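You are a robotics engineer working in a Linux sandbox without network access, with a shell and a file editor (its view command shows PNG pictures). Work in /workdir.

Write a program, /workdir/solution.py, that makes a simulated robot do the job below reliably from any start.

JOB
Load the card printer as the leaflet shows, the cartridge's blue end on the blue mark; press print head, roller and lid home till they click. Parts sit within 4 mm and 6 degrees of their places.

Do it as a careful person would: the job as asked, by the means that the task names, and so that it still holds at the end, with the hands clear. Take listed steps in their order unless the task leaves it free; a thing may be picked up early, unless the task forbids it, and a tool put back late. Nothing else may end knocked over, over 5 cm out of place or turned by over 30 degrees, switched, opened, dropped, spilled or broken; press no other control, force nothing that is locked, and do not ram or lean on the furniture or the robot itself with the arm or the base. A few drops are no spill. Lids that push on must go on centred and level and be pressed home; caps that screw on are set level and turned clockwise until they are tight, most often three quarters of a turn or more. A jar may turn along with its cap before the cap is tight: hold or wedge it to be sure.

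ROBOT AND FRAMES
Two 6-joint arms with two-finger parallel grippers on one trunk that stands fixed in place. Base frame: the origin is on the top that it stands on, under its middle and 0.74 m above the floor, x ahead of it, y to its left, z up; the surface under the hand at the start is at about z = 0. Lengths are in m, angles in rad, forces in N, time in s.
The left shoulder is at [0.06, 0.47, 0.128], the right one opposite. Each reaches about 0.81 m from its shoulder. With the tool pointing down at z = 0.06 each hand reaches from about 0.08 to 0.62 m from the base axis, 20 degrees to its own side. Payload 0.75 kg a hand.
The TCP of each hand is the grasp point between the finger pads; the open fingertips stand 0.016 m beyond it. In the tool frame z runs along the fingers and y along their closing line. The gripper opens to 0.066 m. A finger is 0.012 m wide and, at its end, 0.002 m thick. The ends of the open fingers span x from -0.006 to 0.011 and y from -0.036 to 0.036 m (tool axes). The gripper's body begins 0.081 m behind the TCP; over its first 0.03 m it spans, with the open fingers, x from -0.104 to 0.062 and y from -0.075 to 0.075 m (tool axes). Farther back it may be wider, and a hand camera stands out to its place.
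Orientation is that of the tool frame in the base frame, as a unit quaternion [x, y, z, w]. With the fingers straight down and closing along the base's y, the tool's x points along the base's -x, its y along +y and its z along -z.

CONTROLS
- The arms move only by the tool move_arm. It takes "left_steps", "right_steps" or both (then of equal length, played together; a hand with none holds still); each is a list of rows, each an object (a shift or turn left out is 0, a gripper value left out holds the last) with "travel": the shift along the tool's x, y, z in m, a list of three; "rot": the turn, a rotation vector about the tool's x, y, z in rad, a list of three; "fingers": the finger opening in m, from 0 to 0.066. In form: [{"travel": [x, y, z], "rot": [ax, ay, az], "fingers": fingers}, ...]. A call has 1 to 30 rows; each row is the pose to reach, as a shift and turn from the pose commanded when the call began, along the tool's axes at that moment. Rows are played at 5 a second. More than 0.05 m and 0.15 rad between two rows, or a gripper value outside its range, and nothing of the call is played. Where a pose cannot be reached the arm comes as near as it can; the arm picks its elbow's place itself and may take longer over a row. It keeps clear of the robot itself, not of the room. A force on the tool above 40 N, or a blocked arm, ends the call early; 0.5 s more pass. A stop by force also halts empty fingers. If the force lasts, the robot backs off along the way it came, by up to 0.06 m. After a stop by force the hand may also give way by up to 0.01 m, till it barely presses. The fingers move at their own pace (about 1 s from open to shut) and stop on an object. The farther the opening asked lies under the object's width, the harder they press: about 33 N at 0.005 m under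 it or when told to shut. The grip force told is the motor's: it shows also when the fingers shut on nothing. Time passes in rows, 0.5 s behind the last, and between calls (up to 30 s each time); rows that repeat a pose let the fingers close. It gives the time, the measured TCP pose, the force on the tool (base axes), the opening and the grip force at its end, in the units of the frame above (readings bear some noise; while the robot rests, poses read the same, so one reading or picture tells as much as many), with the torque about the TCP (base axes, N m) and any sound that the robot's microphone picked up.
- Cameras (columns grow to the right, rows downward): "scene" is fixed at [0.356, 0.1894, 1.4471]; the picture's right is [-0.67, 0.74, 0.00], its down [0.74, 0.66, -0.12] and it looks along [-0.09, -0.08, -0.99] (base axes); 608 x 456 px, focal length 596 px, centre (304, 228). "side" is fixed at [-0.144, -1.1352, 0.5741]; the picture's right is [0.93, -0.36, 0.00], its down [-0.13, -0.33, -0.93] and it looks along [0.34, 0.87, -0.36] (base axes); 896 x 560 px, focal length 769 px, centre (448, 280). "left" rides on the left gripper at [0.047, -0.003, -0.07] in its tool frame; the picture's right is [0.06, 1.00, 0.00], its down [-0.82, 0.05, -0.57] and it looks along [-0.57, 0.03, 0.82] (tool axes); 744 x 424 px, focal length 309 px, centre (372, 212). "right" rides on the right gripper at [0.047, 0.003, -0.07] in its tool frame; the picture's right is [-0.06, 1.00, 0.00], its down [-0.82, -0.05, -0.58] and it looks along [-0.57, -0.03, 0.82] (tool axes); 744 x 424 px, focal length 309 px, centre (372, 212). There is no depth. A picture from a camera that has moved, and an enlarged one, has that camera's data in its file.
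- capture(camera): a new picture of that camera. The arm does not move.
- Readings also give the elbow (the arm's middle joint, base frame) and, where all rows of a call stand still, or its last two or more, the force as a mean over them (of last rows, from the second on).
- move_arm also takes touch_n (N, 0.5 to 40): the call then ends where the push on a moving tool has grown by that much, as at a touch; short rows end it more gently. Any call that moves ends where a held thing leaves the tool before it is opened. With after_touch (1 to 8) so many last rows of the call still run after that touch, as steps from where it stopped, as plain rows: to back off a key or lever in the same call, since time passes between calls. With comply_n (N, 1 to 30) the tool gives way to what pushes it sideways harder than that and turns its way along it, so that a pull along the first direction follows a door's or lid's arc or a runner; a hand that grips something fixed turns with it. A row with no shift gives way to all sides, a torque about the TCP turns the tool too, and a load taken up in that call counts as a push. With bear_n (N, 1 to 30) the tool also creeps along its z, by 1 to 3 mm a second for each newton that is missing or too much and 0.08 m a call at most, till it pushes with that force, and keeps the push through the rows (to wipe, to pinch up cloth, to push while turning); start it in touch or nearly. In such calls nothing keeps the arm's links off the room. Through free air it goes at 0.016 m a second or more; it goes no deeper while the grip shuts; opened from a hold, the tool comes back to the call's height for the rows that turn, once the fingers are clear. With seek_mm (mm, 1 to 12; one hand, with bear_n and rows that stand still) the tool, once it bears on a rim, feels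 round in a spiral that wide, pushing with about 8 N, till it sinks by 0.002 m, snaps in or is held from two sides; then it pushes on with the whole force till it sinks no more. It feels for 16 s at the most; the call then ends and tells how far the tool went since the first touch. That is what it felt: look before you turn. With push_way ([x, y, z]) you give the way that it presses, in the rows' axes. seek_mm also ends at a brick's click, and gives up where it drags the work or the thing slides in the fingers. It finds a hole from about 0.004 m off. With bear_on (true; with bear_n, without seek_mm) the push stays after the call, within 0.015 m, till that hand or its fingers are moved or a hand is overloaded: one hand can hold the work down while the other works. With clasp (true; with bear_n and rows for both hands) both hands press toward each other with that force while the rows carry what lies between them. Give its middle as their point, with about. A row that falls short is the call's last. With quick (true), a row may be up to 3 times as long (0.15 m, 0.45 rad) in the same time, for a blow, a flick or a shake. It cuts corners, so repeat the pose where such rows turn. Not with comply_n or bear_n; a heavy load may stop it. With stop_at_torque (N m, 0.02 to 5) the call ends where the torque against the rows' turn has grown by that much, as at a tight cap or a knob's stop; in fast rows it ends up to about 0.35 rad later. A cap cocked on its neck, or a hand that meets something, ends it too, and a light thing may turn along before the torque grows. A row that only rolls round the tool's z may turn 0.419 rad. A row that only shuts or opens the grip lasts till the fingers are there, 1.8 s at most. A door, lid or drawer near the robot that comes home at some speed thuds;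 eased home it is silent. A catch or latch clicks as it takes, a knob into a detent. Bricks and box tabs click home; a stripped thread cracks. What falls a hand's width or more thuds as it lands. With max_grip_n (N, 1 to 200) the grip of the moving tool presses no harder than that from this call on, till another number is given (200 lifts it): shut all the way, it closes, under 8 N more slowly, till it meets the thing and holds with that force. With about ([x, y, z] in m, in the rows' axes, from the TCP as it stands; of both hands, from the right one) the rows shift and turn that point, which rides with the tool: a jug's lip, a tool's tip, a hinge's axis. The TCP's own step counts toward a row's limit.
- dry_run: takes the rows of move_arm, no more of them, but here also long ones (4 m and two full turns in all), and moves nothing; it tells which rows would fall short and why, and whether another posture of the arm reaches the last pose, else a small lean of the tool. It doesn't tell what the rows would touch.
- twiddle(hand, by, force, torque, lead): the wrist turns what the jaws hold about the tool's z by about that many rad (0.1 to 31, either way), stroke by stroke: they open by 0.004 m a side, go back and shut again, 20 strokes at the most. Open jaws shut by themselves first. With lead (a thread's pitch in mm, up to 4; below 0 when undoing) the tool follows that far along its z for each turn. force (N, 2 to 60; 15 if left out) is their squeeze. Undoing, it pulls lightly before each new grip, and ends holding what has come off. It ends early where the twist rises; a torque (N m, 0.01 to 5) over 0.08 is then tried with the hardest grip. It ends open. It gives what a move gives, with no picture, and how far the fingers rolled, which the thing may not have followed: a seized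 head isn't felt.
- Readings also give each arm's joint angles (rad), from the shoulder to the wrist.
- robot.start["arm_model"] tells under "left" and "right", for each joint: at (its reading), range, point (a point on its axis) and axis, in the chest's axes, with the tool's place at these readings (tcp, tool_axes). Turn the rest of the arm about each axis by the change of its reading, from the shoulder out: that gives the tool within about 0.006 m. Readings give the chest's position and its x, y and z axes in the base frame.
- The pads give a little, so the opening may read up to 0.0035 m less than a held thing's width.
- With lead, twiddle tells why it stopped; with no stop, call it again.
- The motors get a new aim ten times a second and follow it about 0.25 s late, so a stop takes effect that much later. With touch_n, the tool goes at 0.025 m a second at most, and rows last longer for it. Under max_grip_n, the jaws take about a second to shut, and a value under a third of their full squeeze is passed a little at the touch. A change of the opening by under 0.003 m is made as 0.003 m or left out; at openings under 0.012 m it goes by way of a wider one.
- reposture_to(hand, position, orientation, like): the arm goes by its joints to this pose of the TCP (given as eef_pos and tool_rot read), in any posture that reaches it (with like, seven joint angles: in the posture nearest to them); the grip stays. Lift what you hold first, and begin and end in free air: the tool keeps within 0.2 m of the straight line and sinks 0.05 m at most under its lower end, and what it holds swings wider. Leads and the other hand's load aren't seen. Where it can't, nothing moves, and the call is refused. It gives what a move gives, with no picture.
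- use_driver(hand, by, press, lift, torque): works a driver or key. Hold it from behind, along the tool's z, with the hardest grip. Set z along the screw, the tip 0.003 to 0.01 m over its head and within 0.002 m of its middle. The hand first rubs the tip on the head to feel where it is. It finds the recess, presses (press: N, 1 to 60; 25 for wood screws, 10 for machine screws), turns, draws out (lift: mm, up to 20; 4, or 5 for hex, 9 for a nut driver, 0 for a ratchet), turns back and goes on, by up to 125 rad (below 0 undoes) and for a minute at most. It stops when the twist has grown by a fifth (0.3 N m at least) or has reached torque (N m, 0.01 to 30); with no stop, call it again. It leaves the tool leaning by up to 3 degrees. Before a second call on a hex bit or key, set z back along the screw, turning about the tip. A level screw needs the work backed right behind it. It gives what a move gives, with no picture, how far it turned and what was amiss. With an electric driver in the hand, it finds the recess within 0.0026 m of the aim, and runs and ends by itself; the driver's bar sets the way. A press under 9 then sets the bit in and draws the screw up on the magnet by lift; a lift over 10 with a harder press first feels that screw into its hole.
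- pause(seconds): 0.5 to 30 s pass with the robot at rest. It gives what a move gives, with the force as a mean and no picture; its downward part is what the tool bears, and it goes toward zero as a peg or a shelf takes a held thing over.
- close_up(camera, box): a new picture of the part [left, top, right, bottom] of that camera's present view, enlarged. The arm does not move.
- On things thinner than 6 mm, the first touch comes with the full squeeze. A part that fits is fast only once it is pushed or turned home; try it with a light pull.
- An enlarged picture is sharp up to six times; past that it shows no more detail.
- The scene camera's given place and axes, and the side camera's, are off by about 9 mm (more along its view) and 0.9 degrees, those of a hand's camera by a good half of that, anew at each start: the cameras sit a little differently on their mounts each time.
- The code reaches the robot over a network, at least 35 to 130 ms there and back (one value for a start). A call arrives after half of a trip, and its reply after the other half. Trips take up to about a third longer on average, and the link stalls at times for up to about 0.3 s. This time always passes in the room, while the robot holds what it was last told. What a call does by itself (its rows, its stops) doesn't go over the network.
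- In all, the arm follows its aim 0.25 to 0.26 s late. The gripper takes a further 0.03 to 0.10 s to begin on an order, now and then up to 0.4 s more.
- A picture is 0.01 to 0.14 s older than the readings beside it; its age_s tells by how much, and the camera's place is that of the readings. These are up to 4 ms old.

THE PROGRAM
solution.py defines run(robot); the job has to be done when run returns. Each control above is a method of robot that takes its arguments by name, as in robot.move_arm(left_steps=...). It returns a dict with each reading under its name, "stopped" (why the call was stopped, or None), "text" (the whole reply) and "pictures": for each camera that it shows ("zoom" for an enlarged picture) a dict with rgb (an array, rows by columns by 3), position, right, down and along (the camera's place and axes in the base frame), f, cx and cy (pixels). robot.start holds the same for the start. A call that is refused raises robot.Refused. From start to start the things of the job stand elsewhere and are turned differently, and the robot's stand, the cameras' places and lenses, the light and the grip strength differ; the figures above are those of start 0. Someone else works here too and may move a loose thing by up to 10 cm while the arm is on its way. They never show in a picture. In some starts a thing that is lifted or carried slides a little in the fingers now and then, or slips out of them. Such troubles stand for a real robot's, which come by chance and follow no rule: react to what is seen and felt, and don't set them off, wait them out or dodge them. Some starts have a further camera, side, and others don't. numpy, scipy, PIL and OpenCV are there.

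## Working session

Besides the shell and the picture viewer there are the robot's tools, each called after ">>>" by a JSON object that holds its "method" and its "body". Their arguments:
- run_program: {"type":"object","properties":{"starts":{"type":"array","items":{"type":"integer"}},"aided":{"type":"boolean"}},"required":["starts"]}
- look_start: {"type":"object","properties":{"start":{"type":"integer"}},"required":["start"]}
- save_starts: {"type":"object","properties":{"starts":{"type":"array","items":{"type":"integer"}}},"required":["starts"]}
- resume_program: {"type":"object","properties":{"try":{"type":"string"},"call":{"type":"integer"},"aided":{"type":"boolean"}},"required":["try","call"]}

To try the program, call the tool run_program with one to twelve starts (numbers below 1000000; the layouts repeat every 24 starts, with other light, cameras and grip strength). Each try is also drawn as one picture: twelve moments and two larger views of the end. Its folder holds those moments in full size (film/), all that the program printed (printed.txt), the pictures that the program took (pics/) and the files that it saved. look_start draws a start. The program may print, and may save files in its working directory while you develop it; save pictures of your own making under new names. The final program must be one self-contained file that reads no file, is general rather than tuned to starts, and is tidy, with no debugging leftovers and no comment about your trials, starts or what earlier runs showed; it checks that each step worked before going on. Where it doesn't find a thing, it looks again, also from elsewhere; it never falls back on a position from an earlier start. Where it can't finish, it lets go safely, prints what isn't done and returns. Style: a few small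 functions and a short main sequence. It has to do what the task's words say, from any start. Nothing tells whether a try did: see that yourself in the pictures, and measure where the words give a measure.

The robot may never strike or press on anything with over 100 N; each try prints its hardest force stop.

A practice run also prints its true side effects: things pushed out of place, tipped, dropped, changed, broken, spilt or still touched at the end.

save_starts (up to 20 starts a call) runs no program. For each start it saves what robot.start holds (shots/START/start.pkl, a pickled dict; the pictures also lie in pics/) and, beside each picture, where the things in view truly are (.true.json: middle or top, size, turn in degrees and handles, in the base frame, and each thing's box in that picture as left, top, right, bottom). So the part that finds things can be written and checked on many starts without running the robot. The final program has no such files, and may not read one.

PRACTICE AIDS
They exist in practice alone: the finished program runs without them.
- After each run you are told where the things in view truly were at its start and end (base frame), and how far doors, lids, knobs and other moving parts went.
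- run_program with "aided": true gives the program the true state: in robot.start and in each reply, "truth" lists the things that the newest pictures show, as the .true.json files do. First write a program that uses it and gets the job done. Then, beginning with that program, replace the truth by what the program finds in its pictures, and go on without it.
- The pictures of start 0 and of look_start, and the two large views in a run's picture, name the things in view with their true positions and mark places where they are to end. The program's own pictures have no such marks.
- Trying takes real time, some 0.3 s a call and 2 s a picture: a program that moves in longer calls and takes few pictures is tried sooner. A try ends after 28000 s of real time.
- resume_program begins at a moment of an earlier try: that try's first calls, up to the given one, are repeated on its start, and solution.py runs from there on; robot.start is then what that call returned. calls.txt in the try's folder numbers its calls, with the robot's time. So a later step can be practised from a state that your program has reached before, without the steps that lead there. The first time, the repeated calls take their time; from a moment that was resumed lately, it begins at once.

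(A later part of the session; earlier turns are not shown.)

```bash
cd /workdir && cat src/f_look.py
```

```text
# ---------------------------------------------------------------- looking

POOR, GOOD, CLEAR, SURE = 0.3, 0.4, 0.68, {name: 0.5 for name in SHAPES} | {'printer': 0.43, 'leaflet': 0.64}
RESTING, FALLEN, HELD = spreads((20, 20, 0.2), (0.1, 0.1, 8)), spreads(7, 8), spreads((1.2, 0.4, 1.5), (0.6, 1.3, 0.6))


def camera_pose(picture):
    T = shift(*picture['position'])
    T[:3, :3] = Rotation.from_matrix(np.transpose([picture[k] for k in ('right', 'down', 'along')])).as_matrix()
    return T


def box_corners(shape):
    return corners(*shape.bounds().T / MM)


def on_table(T):
    return T[2, 3] < 0.05


def nearest_rest(name, T):
    rests = [(rest @ turn(2, a), rarity) for rest, rarity in RESTS[name] for a in (0, np.pi)]
    return max(rests, key=lambda item: item[0][2, :3] @ T[2, :3])


def rested(name, T):
    """Pose T after the thing has come to rest on the table, in its nearest way."""
    rest = nearest_rest(name, T)[0]
    R = T @ inv(rest)
    return shift(*T[:2, 3]) @ turn(2, np.arctan2(R[1, 0] - R[0, 1], R[0, 0] + R[1, 1])) @ rest


def rarity_of(name, T):
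    rest, rarity = nearest_rest(name, T)
    return rarity if rest[2, :3] @ T[2, :3] > np.cos(7 * DEG) else LEANING


def covariance(T, sigma):
    """A pose's doubt in its own axes, from its spreads in the base's."""
    axes = np.kron(np.eye(2), T[:3, :3])
    return axes.T * sigma ** 2 @ axes


def level_grid(x, y, z=0.):
    return np.stack(np.meshgrid(x, y, [z]), -1)[:, :, 0]


def table_top(view, pose):
    """The lowest and the highest x and y of the table's top, from a view from above; the wall behind is less green."""
    x, y = np.arange(-0.3, 0.9, 0.004), np.arange(-0.8, 0.8, 0.004)
    uv = view.pixels(apply(inv(pose), level_grid(x, y)))
    red, green, blue = cv2.split(cv2.blur(view.smooth[view.at(uv)], (3, 3)) + 1)
    bare, greenness = view.shows(uv) & (view.colours[TINT['table']][view.at(uv)] > 0.5), green ** 2 / (red * blue)
    bare &= (x < 0.55) | (greenness > 0.96 * np.median(greenness[bare]))
    bare, shows = cv2.medianBlur(np.uint8(bare), 5), view.shows(uv)
    x, y = x[bare.sum(0) > 0.25 * shows.sum(0)], y[bare.sum(1) > 0.3 * shows.sum(1)]
    return np.array([[x.min(initial=-0.04), y.min(initial=-0.5)], [x.max(initial=0.6), y.max(initial=0.5)]])


class Witness:
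    """A view in which a lost thing is looked for. A dropped part may lie in any way, and on other things."""

    def __init__(self, cell, name, view):
        self.name, self.shape, self.view, self.dropped = name, SHAPES.get(name), view, name in cell.dropped
        self.pose, self.hiders = cell.belief.pose(view.camera), cell.hiders(name, view)
        self.back, self.obstacles = inv(self.pose), obstacles_but(cell, name, *cell.lost)
        self.cell, self.top = cell, cell.top

    def strange(self):
        """A map of where the view shows neither the table, nor a known thing, nor what was there from the first."""
        view, grid = self.view, self.view.grid(3)
        uv = grid.reshape(-1, 2)
        usual = view.colours[TINT['table']][view.at(uv)]
        for (shape, M), grow in itertools.product(self.hiders + [(ROOM, self.back)], (0, 4 * MM)):
            tints = tints_at(shape, view, M, uv, grow)
            due = view.colours[(tints, *view.at(uv))] if self.dropped and shape is not SHAPES['leaflet'] else 1
            usual = np.maximum(usual, due * (tints != BEHIND))
        ground = view.ground(uv, self.pose)
        beyond = (ground[:, :2] != ground[:, :2].clip(*self.top)).any(1)
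        usual = np.max([usual, beyond, self.cell.clutter_at(ground)], 0)
        return cv2.resize(np.float32(1 - usual.reshape(grid.shape[:2])), view.free.shape[::-1])

    def spots(self):
        """Points in line with the places where the view has most of the thing's key colour."""
        view, size = self.view, self.shape.bounds()[1]
        if self.name not in SEATS:
            return [np.array([x, y, size[2] / 2]) for x in (0.35, 0.55) for y in (-0.12, 0.12)]
        grid = level_grid(*(np.arange(*ends, 0.003) for ends in self.top.T), size[2] / 2)
        uv = view.pixels(apply(self.back, grid))
        amount = self.strange * view.colours[KEY_TINTS[self.name]].max(0).clip(0.3 * self.dropped)
        amount = cv2.GaussianBlur(amount[view.at(uv)] * view.shows(uv), (0, 0), size[0] / 0.006)
        peaks = np.argwhere((amount == cv2.dilate(amount, np.ones((15, 15)))) & (amount > 0.1))
        return [grid[i, j] for i, j in sorted(peaks, key=lambda p: -amount[tuple(p)])[:3]]

    def footholds(self, spot):
        """Where the thing may stand if its middle is in line with this spot."""
        eye, half = self.pose[:3, 3], np.array([0, 0, self.shape.bounds()[1, 2] / 2])
        heights = np.arange(0, 0.15 if self.dropped else MM, 3 * MM)[:, None]
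        feet = eye + (spot - eye) * (heights + half[2] - eye[2]) / (spot[2] - eye[2]) - half
        free = distances(self.obstacles, feet) > 0
        return feet[np.r_[True, free[1:] & ~free[:-1]]]

    def match(self, foot, ways):
        """How well the thing matches at best if it lies in one of these ways near that foothold: score, pose, doubt."""
        name, shape, level = self.name, self.shape, len(ways) == 1 and foot[2] < MM
        far = 400 * shape.bounds()[1, 0] + (16 if self.dropped else 6) if name in SEATS else 70
        doubt = covariance(ways[0], spreads((far, far, 4), (1, 1, 8)) if level else spreads(far, 8))
        angles = range(-30, 31, 10) if name == 'leaflet' else range(0, 360, 10 if level else 20)
        centred = [shift(*-apply(T, shape.bounds().mean(0))[:2]) @ T for T in ways]
        guesses = [self.back @ shift(*foot) @ turn(2, a * DEG) @ T for T in centred for a in angles]
        score, M, _ = search(shape, self.view, guesses, doubt, self.hiders, 'table' if foot[2] < MM else None)
        return score * min(1, 0.3 + shown(shape, self.view, M, self.hiders)), self.pose @ M, doubt

    def judge(self, T, doubt):
        """A pose's score in this view, the share of the thing that shows, and the pose and its doubt after that."""
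        shape, view, M = self.shape, self.view, self.back @ T
        if shown(shape, view, M, self.hiders) < 0.1:
            return 0., 0., T, doubt
        score, M, information = search(shape, view, guesses_around(shape, M, doubt), doubt, self.hiders, None)
        if self.dropped:
            score += 0.3 * (overlap(shape, view, M, self.strange)(M) - 0.6)
        doubt = inv(inv(doubt) + information) + np.diag(spreads(2, 1) ** 2)
        return score, shown(shape, view, M, self.hiders), self.pose @ M, doubt

    def best_pose(self, spot, last, earlier):
        """The thing's likeliest pose near a spot, with its score; `last` holds its last pose if that is near."""
        name, groups = self.name, ways_to_lie(self.name, self.dropped)
        found = [self.match(foot, ways) for foot in self.footholds(spot) for ways in groups]
        found.sort(key=lambda item: rarity_of(name, item[1]) - item[0])
        if not self.dropped:
            return found[0][0] - rarity_of(name, found[0][1]), found[0][1]
        starts = [(T, covariance(T, FALLEN)) for T in last] + [item[1:] for item in found[:12]]
        judged = [testimony([self] + earlier[-3:], T, doubt) for T, doubt in starts]
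        return max(((score - rarity_of(name, T), T) for score, T in judged), key=lambda item: item[0])


def testimony(witnesses, T, doubt):
    """The best pose near T by all these views, and its mean score; a view counts by how much of the thing it shows."""
    scores = []
    for witness in witnesses:
        score, share, T, doubt = witness.judge(T, doubt)
        scores.append((score, share))
    scores, shares = np.transpose(scores)
    return scores @ shares / max(shares.sum(), 0.7) * min(1, shares[0] / 0.25), T


class Cell:
    """The robot, and what it knows of the things around it."""

    def __init__(self, robot):
        self.robot, self.belief, self.lost, self.unsighted = robot, Belief(), set(SHAPES), set(SIDE)
        self.tables = dict.fromkeys(['scene', *SIDE], np.array([136., 148, 122]))
        self.hues, self.mounts, self.clicked = collections.defaultdict(list), {}, set()
        self.belief.put('scene camera', None, camera_pose(robot.start['pictures']['scene']), np.zeros(6))
        self.belief.loosen('scene camera', spreads((7, 7, 14), 0.9))
        for hand in SIDE:
            self.belief.add_arm(hand, read_posture(robot.start, hand), camera_pose(robot.start['pictures'][hand]))
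            self.mounts[hand] = self.belief.local[hand + ' camera']
        self.arms = {hand: Arm(robot, self.belief, hand) for hand in SIDE}
        self.overview = self.picture('scene')
        self.top = table_top(self.overview, self.belief.pose('scene camera'))
        self.clutter, self.dropped = np.zeros(self.overview.free.shape), {}

    def known(self, *but):
        return [name for name in SHAPES if name in self.belief.slot and name not in but]

    def lose(self, name):
        """Note that a thing is not where it was; a part may then lie in any way, and its witnesses are out of date."""
        self.lost.add(name)
        if name in SEATS:
            self.dropped[name] = []

    def busy(self):
        return [arm for arm in self.arms.values() if arm.grasp]

    def load_of(self, hand):
        return next((name for name in self.known() if self.belief.parent[name] == hand), None)

    def note_clutter(self):
        """Remember what else the scene camera shows, so that it is not taken for a part later on."""
        view = self.picture('scene')
        self.clutter = cv2.dilate(Witness(self, None, view).strange * view.free, np.ones((7, 7)))

    def clutter_at(self, points):
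        uv = self.overview.pixels(apply(inv(self.belief.pose('scene camera')), points))
        return self.clutter[self.overview.at(uv)] * self.overview.shows(uv, True)

    def picture(self, camera, around=None, radius=0.):
        """A new view with the robot itself blanked out; the scene's can be enlarged around a place."""
        if around is None:
            shot = self.robot.capture(camera=camera)['pictures'][camera]
        else:
            whole, point = self.robot.start['pictures'][camera], apply(inv(self.belief.pose('scene camera')), around)
            size, middle = np.array(whole['rgb'].shape[1::-1]), np.array([whole['cx'], whole['cy']])
            half = size * np.clip(radius * whole['f'] / point[2] / size[1], 1 / 12, 0.45)
            middle = np.clip(middle + whole['f'] * point[:2] / point[2], half, size - half)
            shot = self.robot.close_up(camera=camera, box=[*middle - half, *middle + half])['pictures']['zoom']
        centre, up = (shot['cx'] - 0.5, shot['cy'] - 0.5), camera_pose(shot)[2, :3]
        view = View(camera + ' camera', shot['rgb'], shot['f'], centre, up, self.tables[camera])
        if camera in SIDE:
            self.belief.read(camera, joint_angles(SIDE[camera], camera_pose(shot) @ inv(self.mounts[camera])))
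        if camera in self.unsighted and self.arms[camera].width > 0.06:
            self.sight_fingers(camera, view)
        self.blank_robot(camera, view)
        self.measure_table(camera, view)
        return view.afresh(self.tables[camera])

    def measure_table(self, camera, view):
        """Find the table's colour in this view. Its hue is learnt for each camera where the top should be bare."""
        uv = view.grid(6).reshape(-1, 2)
        pixels, ground = view.smooth[view.at(uv)] + 0.1, view.ground(uv, self.belief.pose(view.camera))
        hues, lit = pixels / pixels[:, 1:2], view.shows(uv) & (pixels[:, 1] > 70) & (pixels[:, 1] < 245)
        bare = lit & (abs(ground[:, :2] - [0.33, 0]) < [0.35, 0.52]).all(1)
        for shape, M in self.hiders(None, view):
            bare &= tints_at(shape, view, M, uv, 0.01) == BEHIND
        if bare.mean() > 0.1 and (camera == 'scene' or self.known()):
            self.hues[camera].append(np.median(hues[bare], 0))
        if self.hues[camera]:
            alike = lit & (abs(hues / np.median(self.hues[camera], 0) - 1) < 0.05).all(1)
            if alike.mean() > 0.06:
                self.tables[camera] = np.median(pixels[alike], 0)

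    def blank_robot(self, camera, view):
        belief = self.belief
        for hand, arm in self.arms.items():
            if hand == camera:
                frame, pieces = hand, finger_pieces(arm.width, FINGER_IN_VIEW)
            else:
                frame, pieces = hand + ' base', arm_pieces(arm.side, belief.angles(hand), arm.width)
            for piece in pieces:
                view.blank(apply(belief.relate(frame, view.camera)[0], piece), int(view.f / 110) + 1)

    def sight_fingers(self, hand, view):
        """Find from the open fingers how the hand's camera truly sits."""
        M, doubt = self.belief.expect(hand, view.camera)
        guesses = [shift(z=depth * MM) @ M for depth in range(-24, 25, 4)]
        score, M, information = search(fingers_shape(self.arms[hand].width), view, guesses, 2 * doubt, behind=None)
        if score > 0.56 and self.belief.learn(hand, view.camera, M, information):
            self.unsighted.discard(hand)

    def hiders(self, name, view):
        return [(SHAPES[other], self.belief.relate(other, view.camera)[0]) for other in self.known(name, *self.lost)]

    def sight(self, name, view):
        """Look for a thing where it is thought to be, and learn from what is seen."""
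        shape, (M, doubt) = SHAPES[name], self.belief.expect(name, view.camera)
        doubt = 3 * doubt + np.diag(spreads(0.7, 0.3) ** 2)
        score, M, information = search(shape, view, guesses_around(shape, M, doubt), doubt, self.hiders(name, view),
                                       'table' if name == 'leaflet' or on_table(self.belief.pose(name)) else None)
        blur = 8 if name == 'leaflet' else 2 if view.camera == 'scene camera' else 1
        enough = SURE[name] if name in self.lost else GOOD if rarity_of(name, self.belief.pose(name)) <= USUAL else POOR
        return score > enough and self.belief.learn(name, view.camera, M, information, blur)

    def hold(self, name, arm, local):
        arm.hold = local
        self.belief.put(name, arm.hand, local, np.zeros(6))
        self.belief.loosen(name, HELD, inv(local) @ PAD)

    def sight_load(self, name, arm, view):
        """See how a part sits in the fingers; it is taken to have slid or swung only where that fits clearly better."""
        shape, part = SHAPES[name], inv(PAD) @ arm.hold
        pads = self.belief.relate(arm.hand, view.camera)[0] @ PAD
        down = MM * unit((self.belief.pose(arm.hand) @ PAD)[2, :3] * [-1, 0, -1])
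        if name in SMALL:
            covers = overlap(shape, view, pads @ part, view.colours[KEY_TINTS[name]].max(0), KEY_TINTS[name])
            mm = np.argmax([covers(pads @ shift(*mm * down) @ part) - 0.02 * (mm > 0) - 0.005 * mm for mm in range(17)])
            return self.hold(name, arm, PAD @ shift(*mm * down) @ part)

        def slip(M):
            return untwist(inv(pads) @ M @ inv(part)) * [1, 0, 1, 0, 1, 0]

        def steadiness(M):
            return -0.01 * abs(slip(M) / spreads(2, 1.1)).sum()

        guesses = [pads @ shift(*mm * down) @ turn(1, degrees * DEG) @ part
                   for mm in range(-8, 17, 4) for degrees in range(-36, 37, 6)]
        doubt = adjoint(inv(part)) * HELD ** 2 @ adjoint(inv(part)).T
        score, M, information = search(shape, view, guesses, doubt, (), None, steadiness)
        if score > GOOD:
            self.hold(name, arm, PAD @ twist(slip(M) * (norm(slip(M) / HELD) > 2.5)) @ part)
            self.belief.learn(name, view.camera, M, information)

    def taken(self, name, T):
        """Whether another thing already stands where this one would be."""
        middle = apply(T, SHAPES[name].bounds().mean(0))
        return any((np.diff(np.vstack([SHAPES[other].bounds(), apply(inv(self.belief.pose(other)), middle)])[[0, 2, 1]],
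                            axis=0) > 0).all() for other in self.known(name, *self.lost))

    def places(self, name, witness):
        """The spots where a lost thing may be, each with the thing's last pose if that is in line with it."""
        if name not in self.known():
            return [(spot, []) for spot in witness.spots()]
        last = self.belief.pose(name)
        middle, spots = apply(last, SHAPES[name].bounds().mean(0)), witness.spots()
        aside = [norm(np.cross(spot - middle, unit(middle - witness.pose[:3, 3]))) for spot in spots]
        places = [(spot, [last] if distance < 0.03 else []) for spot, distance in zip(spots, aside)]
        return places if min(aside, default=1) < 0.01 else places + [(middle, [last])]

    def finds(self, name, view):
        """A lost thing's best pose at each place where it may be, with the score and the witness of each."""
        witness = Witness(self, name, view)
        for spot, last in self.places(name, witness):
            if view.camera == 'scene camera' and name in SEATS:
                witness = Witness(self, name, self.picture('scene', spot, 0.06 + SHAPES[name].bounds().max()))
            score, T = witness.best_pose(spot, last, self.dropped.get(name))
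            witness.view = witness.view.afresh(witness.view.table)
            if witness.dropped or score > SURE[name]:
                yield score, T, witness
            if witness.dropped and score > CLEAR:
                break

    def discover(self, names, view):
        """Look for lost things anywhere in the view; the best match has the first claim on a place."""
        finds = sorted((find for name in names for find in self.finds(name, view)), key=lambda find: -find[0])
        for name, witness in {witness.name: witness for _, _, witness in finds[::-1] if witness.dropped}.items():
            self.dropped[name] = self.dropped[name][-4:] + [witness]
        for score, T, witness in finds:
            name = witness.name
            if name in self.lost and (score > GOOD if witness.dropped else not self.taken(name, T)):
                if name in self.known():
                    T = min(twins(name, T), key=lambda T: norm(gap(self.belief.pose(name), T)))
                resting = not witness.dropped or near(T, rested(name, T), 10, 7)
                self.belief.put(name, None, *((rested(name, T), RESTING) if resting else (T, FALLEN / 2)))
                self.lost.discard(name)
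                if not self.sight(name, witness.view.afresh(witness.view.table)):
                    self.lost.add(name)

    def check_on(self, name, view):
        """Whether a thing is seen where it is thought to be; it is lost if it should show clearly and doesn't."""
        M = self.belief.relate(name, view.camera)[0]
        share, from_above = shown(SHAPES[name], view, M, self.hiders(name, view)), view.up @ unit(M[:3, 3]) < -0.4
        if share > (0.1 if name == 'printer' else 0.25) and self.sight(name, view):
            self.lost.discard(name)
            return True
        if share > 0.7 and from_above and self.belief.parent[name] is None:
            self.lose(name)
        return False

    def witness(self, hand, name):
        """A new view of a part, in which only the things around it have been checked on."""
        view = self.picture(hand)
        for other in self.known(name):
            self.check_on(other, view)
        return Witness(self, name, view)

    def look(self, camera, *wanted):
        """Take a picture, check on all things in it and search it for the wanted ones. Gives those that were seen."""
        view, load = self.picture(camera), self.load_of(camera)
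        if load:
            self.sight_load(load, self.arms[camera], view)
        astray = self.lost.intersection(wanted, SEATS)
        seen = {name for name in self.known(*astray, *map(self.load_of, SIDE)) if self.check_on(name, view)}
        missing = self.lost.intersection(wanted)
        self.top = table_top(self.overview, self.belief.pose('scene camera'))
        for group in (['printer'], ['leaflet'], SEATS):
            self.discover([name for name in group if name in missing], view)
        return (seen | missing) - self.lost
```

```bash
cd /workdir && cat wrap.py; cat res.py; cat sm.sh; cat sh.sh; ls runs/032_start23; 
```

```text
"""Dev wrapper: runs core.run with logging. Writes trace.txt and overlays oNNN.jpg in the run folder."""
from dev import *
import core, traceback, re
from t3 import err
from d3 import loadfirst
T0=time.time()
class Rec:
    def __init__(s,r): s.r=r; s.start=r.start; s.Refused=r.Refused; s.n=0; s.all={}; s.truth={}; s.wasfree={}; s.cen={}; s.t=0; s.take(r.start)
    def take(s,a):
        s.fresh=truth([t for t in a.get('truth',[]) or [] if t['name'] in NAME])
        for n,T in s.fresh.items():
            c=np.array(next(t["centre"] for t in a["truth"] if NAME.get(t["name"])==n)); d=norm(c-s.cen.get(n,c)); s.cen[n]=c
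            if d>.004 and C and n in C.belief.parent and C.belief.parent[n] not in SIDE and s.wasfree.get(n): log('  MOVED',n,f'{d*1e3:.0f} mm')
            s.wasfree[n]=not(C and C.belief.parent.get(n) in SIDE)
        s.truth.update(s.fresh); s.raw={NAME.get(t['name']):t for t in a.get('truth',[]) or []}
        s.all.update(s.raw)
    def __getattr__(s,n):
        def f(**k):
            if time.time()-T0>CFG.get('cap',1500) and n=='move_arm': raise TimeoutError('cap')
            a=getattr(s.r,n)(**k); s.n+=1; s.take(a); s.t=a.get('time',s.t)
            if n=='move_arm':
                extra=[l for l in a['text'].split('\n') if not re.match(r'(left_|right_|time:|chest|\w+ joints allow|stops so far|stopped in)',l) and l.strip()]
                if extra or a['stopped']: log('  TEXT',(a['stopped'] or '')[:95],extra)
            return a
        return f
F=None; R=None; C=None; K=[0]; SC=[]
def log(*a): print(f'[{R.n}]',*a,file=F,flush=True)
def fm(x,d=1): return '('+' '.join(f'{v:.{d}f}' for v in x)+')'
def wrapf(o,n,after=None,before=None):
    f=getattr(o,n)
    def g(*a,**k):
        if before: before(*a,**k)
        try: r=f(*a,**k)
        except Trouble as e:
            if not getattr(e,'said',0): log('TROUBLE in',n,':',e); e.said=1
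            raise
        if after: after(r,*a,**k)
        return r
    setattr(o,n,g)
def a_pic(v,c,*a,**k):
    global C; C=c
    if not hasattr(c,'first'): c.first=v
def b_look(c,*a,**k):
    if hasattr(c,'first'): del c.first
    SC.clear()
def a_search(r,shape,*a,**k): a_search.last=r[0]
def a_sight(r,c,n,v): SC.append(f'{n[:3]}{"" if r else "!"}{a_search.last*100:.0f}/{getattr(c.belief,"surprise",0):.0f}')
def a_match(r,w,*a): SC.append(f'?{w.name[:3]}{r[0]*100:.0f}'+(f'd{len(a[2])}' if w.dropped else ''))
def a_look(seen,c,cam,*w,**k):
    v=c.first; im=cv2.resize((255*(v.rgb/255.)**.7*(.75+.25*v.free[...,None])).astype(np.uint8),None,fx=1,fy=1)
    for n in c.known(*c.lost): draw(n,v,c.belief.relate(n,v.camera)[0],im,1,(255,0,255) if n in seen else (255,255,0),c.hiders(n,v))
    K[0]+=1; cv2.imwrite(f'o{K[0]:03d}.jpg',im[...,::-1],[1,88]); o=''
    ld=cam in SIDE and c.load_of(cam)
    if ld:
        S=SEATS[ld]; e=min((gap(c.belief.pose(S.holder)@S.pose@turn(2,a),c.belief.pose(ld)) for a in (0,np.pi)),key=lambda e:norm(e[3:]))*U
        h=c.belief.parent[ld]; o=' inhand '+fm(untwist(inv(PAD)@c.belief.local[ld]@MV[0].grasp.tool@PAD)*U)+(' off '+fm(e) if norm(e[:2])<20 else '')
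        if ld in R.raw and S.holder in R.truth and norm(e[:2])<20:
            t=R.raw[ld]; H=R.truth[S.holder]; H=shift(*H[:3,3]) if S.holder=='printer' else H
            o+=' true '+fm((np.array(t['centre'])-apply(H@S.pose,np.array([0,0,t['size'][2]/2])))*1e3,0)+f' {t["yaw"]:.0f} {t["tilt"]}'
    if ld and ld in R.raw:
        t=R.raw[ld]; T=c.belief.pose(ld); o+=' ERR '+fm((np.array(t['centre'])-apply(T,np.array([0,0,t['size'][2]/2])))*1e3,0)+f' tilt {t["tilt"]}/{np.arccos(min(1,T[2,2]))/DEG:.0f}'
    for n in w:
        if n in seen and n in R.raw and n in SEATS and len(w)==1:
            t=R.raw[n]; T=c.belief.pose(n); o+=' err '+fm((np.array(t['centre'])-apply(T,np.array([0,0,t['size'][2]/2])))*1e3,0)+f' tilt {t["tilt"]}/{np.arccos(np.clip(T[2,2],-1,1))/DEG:.0f}'
    log(f' look{K[0]}',cam,' '.join(SC),o)
MV=[None]
def a_plan(m,c,n,f):
    if m is None: return log('NO PLAN',n)
    MV[0]=m; log('PLAN',n,m.grasp.hand,f'{m.grasp.thickness*1e3:.0f}','SKEW'*(not np.allclose(m.pick,m.grasp.tool)),f'lean {lean(c.belief.pose(n)@m.pick)/DEG:.0f}>{lean(m.goal@m.grasp.tool)/DEG:.0f}',fm(c.belief.pose(n)[:2,3],2),'>','seat' if m.last else fm(m.goal[:2,3],2)+f' tilt {np.arccos(np.clip(m.goal[2,2],-1,1))/DEG:.0f}',f't={R.t}')
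def a_settle(r,a,T,*x,**k): log('  settle',fm(gap(T,a.belief.pose(a.hand))*U),f'{R.n-a.n0} calls')
def b_settle(a,*x,**k): a.n0=R.n
def a_grip(r,a,o,**k): log(f'  grip {o*1e3:.0f} -> {a.width*1e3:.1f} {a.reply[a.hand+"_grip_force"]}N')
def a_follow(r,a,P,push=0.,free=True,**k):
    if not free: log(f'  touch push {push} lag',fm(gap(a.belief.tool(a.hand,a.goal),a.belief.pose(a.hand))*U),'F',fm(a.reply.get(a.hand+'_mean force',a.reply[a.hand+'_wrist_force']),0))
wrapf(Cell,'picture',a_pic); wrapf(Cell,'look',a_look,b_look); wrapf(core,'search',a_search); wrapf(Cell,'sight',a_sight); wrapf(Witness,'best_pose',a_match)
wrapf(core,'plan',a_plan); wrapf(Arm,'settle',a_settle,b_settle); wrapf(Arm,'grip',a_grip); wrapf(Arm,'follow',a_follow)
for n in ('reach_for','pick_up','find','recover','fallen','draw_near'):
    wrapf(core,n,None,(lambda n:lambda *a,**k:log(n.upper()))(n) if n in('pick_up','recover','fallen','draw_near') else None)
for n in ('insert','set_down','line_up','sinks_to','press','let_go','check','arrive'):
    wrapf(Carry,n,(lambda n:lambda r,c,*a,**k:log(' ',n,'->',r,'off',fm(c.off()*U)))(n) if n in('sinks_to','press','line_up') else None,(lambda n:lambda *a,**k:log(n.upper()))(n) if n in('insert','set_down','let_go') else None)
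def a_fing(r,c,h,v): SC.append(f'FING{a_search.last*100:.0f}'+('' if h not in c.unsighted else '!'))
wrapf(Cell,'sight_fingers',a_fing)
def a_seated(r,c,n):
    if r: log('SEATED',n,f't={R.t}')
wrapf(core,'seated',a_seated)
HELD=[]
def b_load(c,n,arm,v):
    if CFG.get('held'): HELD.append(dict(name=n,k=K[0]+1,cam=v.camera,rgb=v.rgb,up=v.up,f=v.f,centre=v.centre,table=v.table,free=v.free,M=c.belief.relate(n,v.camera)[0],local=c.belief.local[n],true=R.raw.get(n),pose=c.belief.pose(n),tool=MV[0].grasp.tool))
def a_load(r,c,n,arm,v): SC.append(f'H:{n[:3]}'+('' if n in SMALL else f'{a_search.last*100:.0f}/{getattr(c.belief,"surprise",0):.0f}'))
wrapf(Cell,'sight_load',a_load,b_load)
# ---- discovery data
SEEN=[]
def packview(v): return dict(cam=v.camera,png=cv2.imencode('.png',v.rgb)[1],f=v.f,centre=v.centre,up=v.up,table=v.table,free=cv2.imencode('.png',v.free)[1])
def a_match2(r,w,spot,*a):
    c,n,v=C,w.name,w.view
    if not w.dropped: return
    SEEN.append(dict(name=n,call=R.n,k=K[0]+1,view=packview(v),C=c.belief.pose(v.camera),spot=spot,poses={m:c.belief.pose(m) for m in c.known()},lost=set(c.lost),score=r[0],T=r[1],true=R.all.get(n),fresh=n in R.raw,printer=R.all.get('printer')))
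wrapf(Witness,'best_pose',a_match2)
# ---- injected drops
import random
INJ=dict(left=None,done=collections.Counter()); CFG=json.load(open('/workdir/inject.json')) if os.path.exists('/workdir/inject.json') else {}
def b_carry(c,*a,**k):
    last=c.holder is not None; p=CFG.get(c.name,CFG.get('p',0))*(1 if last else CFG.get('table',.3))
    INJ['on']=INJ['done'][c.name]<CFG.get('max',1) and random.random()<p
    INJ['at']=random.uniform(*CFG.get('range',(.15,1)))
wrapf(Carry,'arrive',None,b_carry)
ofollow=Arm.follow; otravel=core.travel
def travel2(cell,arm,T):
    n=cell.load_of(arm.hand)
    if not(n and INJ.get('on')): return otravel(cell,arm,T)
    INJ['on']=False; INJ['done'][n]+=1; got=[]
    Arm.follow=lambda a,P,**k: got.extend(P)
    try: otravel(cell,arm,T)
    finally: Arm.follow=ofollow
    P=[arm.goal]
    for q in got: P+=strides(arm.side,P[-1],q,.03)
    k=max(1,int(INJ['at']*(len(P)-1))); arm.follow(P[1:k+1])
    log('INJECT',n,f'{k}/{len(P)}',fm(cell.belief.pose(n)[:3,3]-np.r_[cell.belief.pose('printer')[:2,3],0],3))
    with contextlib.suppress(Trouble): arm.follow((P[k+1:k+3]+[P[min(k+2,len(P)-1)]]*3)[:3],fingers=min(OPEN,arm.width+.012))
    arm.play([arm.aim]*3); arm.grip(0.)
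    raise Trouble('injected: the held thing left the tool',SLIP)
core.travel=travel2
def a_fallen(r,c,n):
    R.capture(camera='scene'); t=R.raw.get(n); log('  fell',n,'thought',fm(c.belief.pose(n)[:3,3],3),'true',t and (t['centre'],t['yaw'],t['tilt']),'printer',fm(c.belief.pose('printer')[:2,3],3))
wrapf(core,'fallen',a_fallen)
# ---- seat check
CF=[]; TEST=[]
def b_wit(c,*a): b_look(c)
def a_wit(w,c,hand,n): a_look(set(),c,hand); CF.append(dict(name=n,k=K[0],view=packview(w.view),C=w.pose,poses={m:c.belief.pose(m) for m in c.known()},lost=set(c.lost),true=R.all.get(n),holder=R.all.get(SEATS[n].holder)))
wrapf(Cell,'witness',a_wit,b_wit)
def a_test(r,W,T,d):
    if not W[0].dropped: TEST.append(f'{r[0]:.2f}'+fm(gap(T,r[1])*U,0))
wrapf(core,'testimony',a_test)
def a_conf(r,c,a,n):
    t,h=R.all[n],R.all[SEATS[n].holder]; H=truth([h])[SEATS[n].holder]; H=shift(*H[:2,3]) if SEATS[n].holder=='printer' else H
    log('CONFIRM',n,'LOST' if n in c.lost else 'ok',*TEST,'true',fm((np.array(t['centre'])-apply(H@SEATS[n].pose,np.array([0,0,t['size'][2]/2])))*1e3,0),t['yaw'],t['tilt']); TEST.clear()
wrapf(core,'confirm',a_conf)
ogoes=Carry.goes_in
def goes2(c,seat):
    if seat.clicks or INJ['done']['mis'+c.name]>=CFG.get('mismax',1) or random.random()>=CFG.get('mis',{}).get(c.name,0): return ogoes(c,seat)
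    INJ['done']['mis'+c.name]+=1; a=random.uniform(0,6.3); r=random.uniform(5,12)*MM; c.aside=shift(r*np.cos(a),r*np.sin(a)); log('INJECT aside',fm(c.aside[:2,3]*1e3))
    c.line_up(seat.depth+4*MM); c.arm.line(c.tool(seat.depth-2*MM),3*MM,free=False); return True
Carry.goes_in=goes2
oload=core.load
def load2(cell,name):
    try: oload(cell,name)
    except Hopeless as e:
        log('HOPELESS',e); print('HOPELESS',e)
        if not CFG.get('go on'): raise
        for arm in cell.busy(): core.recover(cell,arm)
core.load=load2
def dump(cell,name):
    fw=cell.overview,cell.clutter; cell.overview=cell.clutter=None
    if not os.path.exists('first.pkl'): pickle.dump(dict(view=packview(fw[0]),pose=cell.belief.pose('scene camera'),clutter=fw[1].astype(np.float16)),open('first.pkl','wb'))
    dr=cell.dropped; cell.dropped={n:[] for n in dr}
    r=cell.robot; cell.robot=None; first=cell.__dict__.pop('first',None)
    for a in cell.arms.values(): a.robot=None; a.reply={k:v for k,v in getattr(a,'reply',{}).items() if k!='pictures'}
    sc=r.start['pictures']['scene']
    pickle.dump((cell,name,{**sc,'rgb':np.zeros(sc['rgb'].shape,bool)[...,:1]},R.all),open(f'state_{R.n}.pkl','wb'))
    cell.robot=r; cell.dropped=dr; cell.overview,cell.clutter=fw
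    for a in cell.arms.values(): a.robot=r
    log('STATE')
wrapf(core,'reach_for',None,lambda cell,name,f:dump(cell,name))
wrapf(core,'recover',None,lambda cell,arm:dump(cell,arm.grasp.part))
def restore(path,robot=None):
    cell,name,sc,truths=pickle.load(open(path,'rb')); cell.robot=robot
    for a in cell.arms.values(): a.robot=robot
    if robot: robot.start={**robot.start,'pictures':{'scene':sc}}; robot.all={**truths,**robot.all}
    loadfirst(cell,os.path.dirname(path))
    return cell,name
def resumed():
    global C
    cell,name=restore('/workdir/runs/%s/state_%d.pkl'%tuple(CFG['resume']),R); C=cell; R.n=CFG['resume'][1]
    MV[0]=next((Move(a.grasp,a.grasp.tool,EYE,False) for a in cell.busy()),0)
    if CFG.get('probe'): return __import__(CFG['probe']).probe(cell,R,log)
    for n in list(SEATS)[list(SEATS).index(name):][:CFG.get('parts',1)]: core.load(cell,n)
    core.withdraw(cell)
def run(robot):
    random.seed(int(robot.start['left_eef_pos'][0]*1e4)+CFG.get('seed',0))
    global F,R,T0
    T0=time.time()
    F=open('trace.txt','w'); R=Rec(robot); t=time.time()
    try: resumed() if CFG.get('resume') else core.run(R)
    except Exception: log(traceback.format_exc()); print(traceback.format_exc()[-600:])
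    R.capture(camera='scene')
    pickle.dump(SEEN,open('seen.pkl','wb')); pickle.dump(CF,open('confirm.pkl','wb'))
    if CFG.get('held'): pickle.dump(HELD,open('held.pkl','wb'))
    log(f'END real {time.time()-t:.0f}s')
    for n,t in R.all.items(): log('  truth',n,t['centre'],t['yaw'],t['tilt'])
# res.py RUNPREFIX : verdict from the last truth in the traces
import sys,glob,re,ast,numpy as np
W=dict(head=(85,75),roller=(-3,82),cartridge=(85,91),lid=(65,126),hopper=(-110,88),pack=(-110,79),weight=(-110,111))
for d in sorted(glob.glob(f'/workdir/runs/{sys.argv[1]}*/trace.txt'),key=lambda d:(d.split('_')[0],int(d.split('start')[1].split('/')[0]))):
    t=open(d).read(); T={m[1]:(np.array(ast.literal_eval(m[2]))*1e3,float(m[3]),float(m[4])) for m in re.finditer(r'truth (\w+) (\[.*\]) (\S+) (\S+)',t)}
    if 'printer' not in T: print(d,'no end'); continue
    P=T['printer'][0]; bad=[n for n,(y,z) in W.items() if (abs(T[n][0]-[P[0],P[1]+y,z])>[3,3,1.5]).any() or T[n][2]>3 or abs(abs(T[n][1])-90)>5 or n=='cartridge' and T[n][1]>0]
    c=lambda p:len(re.findall(p,t))
    print(d.split('/')[-2],'OK ' if not bad and 'HOPELESS' not in t else f'BAD {bad}','plans',c(r'\] PLAN'),'troubles',c('TROUBLE'),'fell',c('  fell'),'moved',c('MOVED'),'examine',c('EXAMINE'),'noplan',c('NO PLAN'),'error'*c('Traceback'),re.search(r'real \d+s',t)[0])
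# sm.sh RUNDIR : short summary
grep -E "PLAN|INJECT|fell|TROUBLE|HOPELESS|SEATED|MOVED|EXAMINE|d[0-9] |END|Error|body" runs/$1/trace.txt | grep -v "injected: the" | sed -E 's/ (pri|hea|rol|car|lid|hop|pac|wei|lea)[0-9]+\/[0-9]+//g; s/ printer \(.*//; s/ t=[0-9.]*//' | awk -v a=${2:-0} -v b=${3:-9999} '{n=substr($1,2)+0} n>=a&&n<=b' | cut -c1-${4:-140}
# sh.sh RUNDIR from to [width]
awk -v a=$2 -v b=$3 '{n=substr($1,2)+0} n>=a&&n<=b' runs/$1/trace.txt | grep -v "touch push 0.0\|  grip [1-9]" | cut -c1-${4:-175}
calls.txt
dry.pkl
film
film.png
pics
printed.txt
solution.py
```

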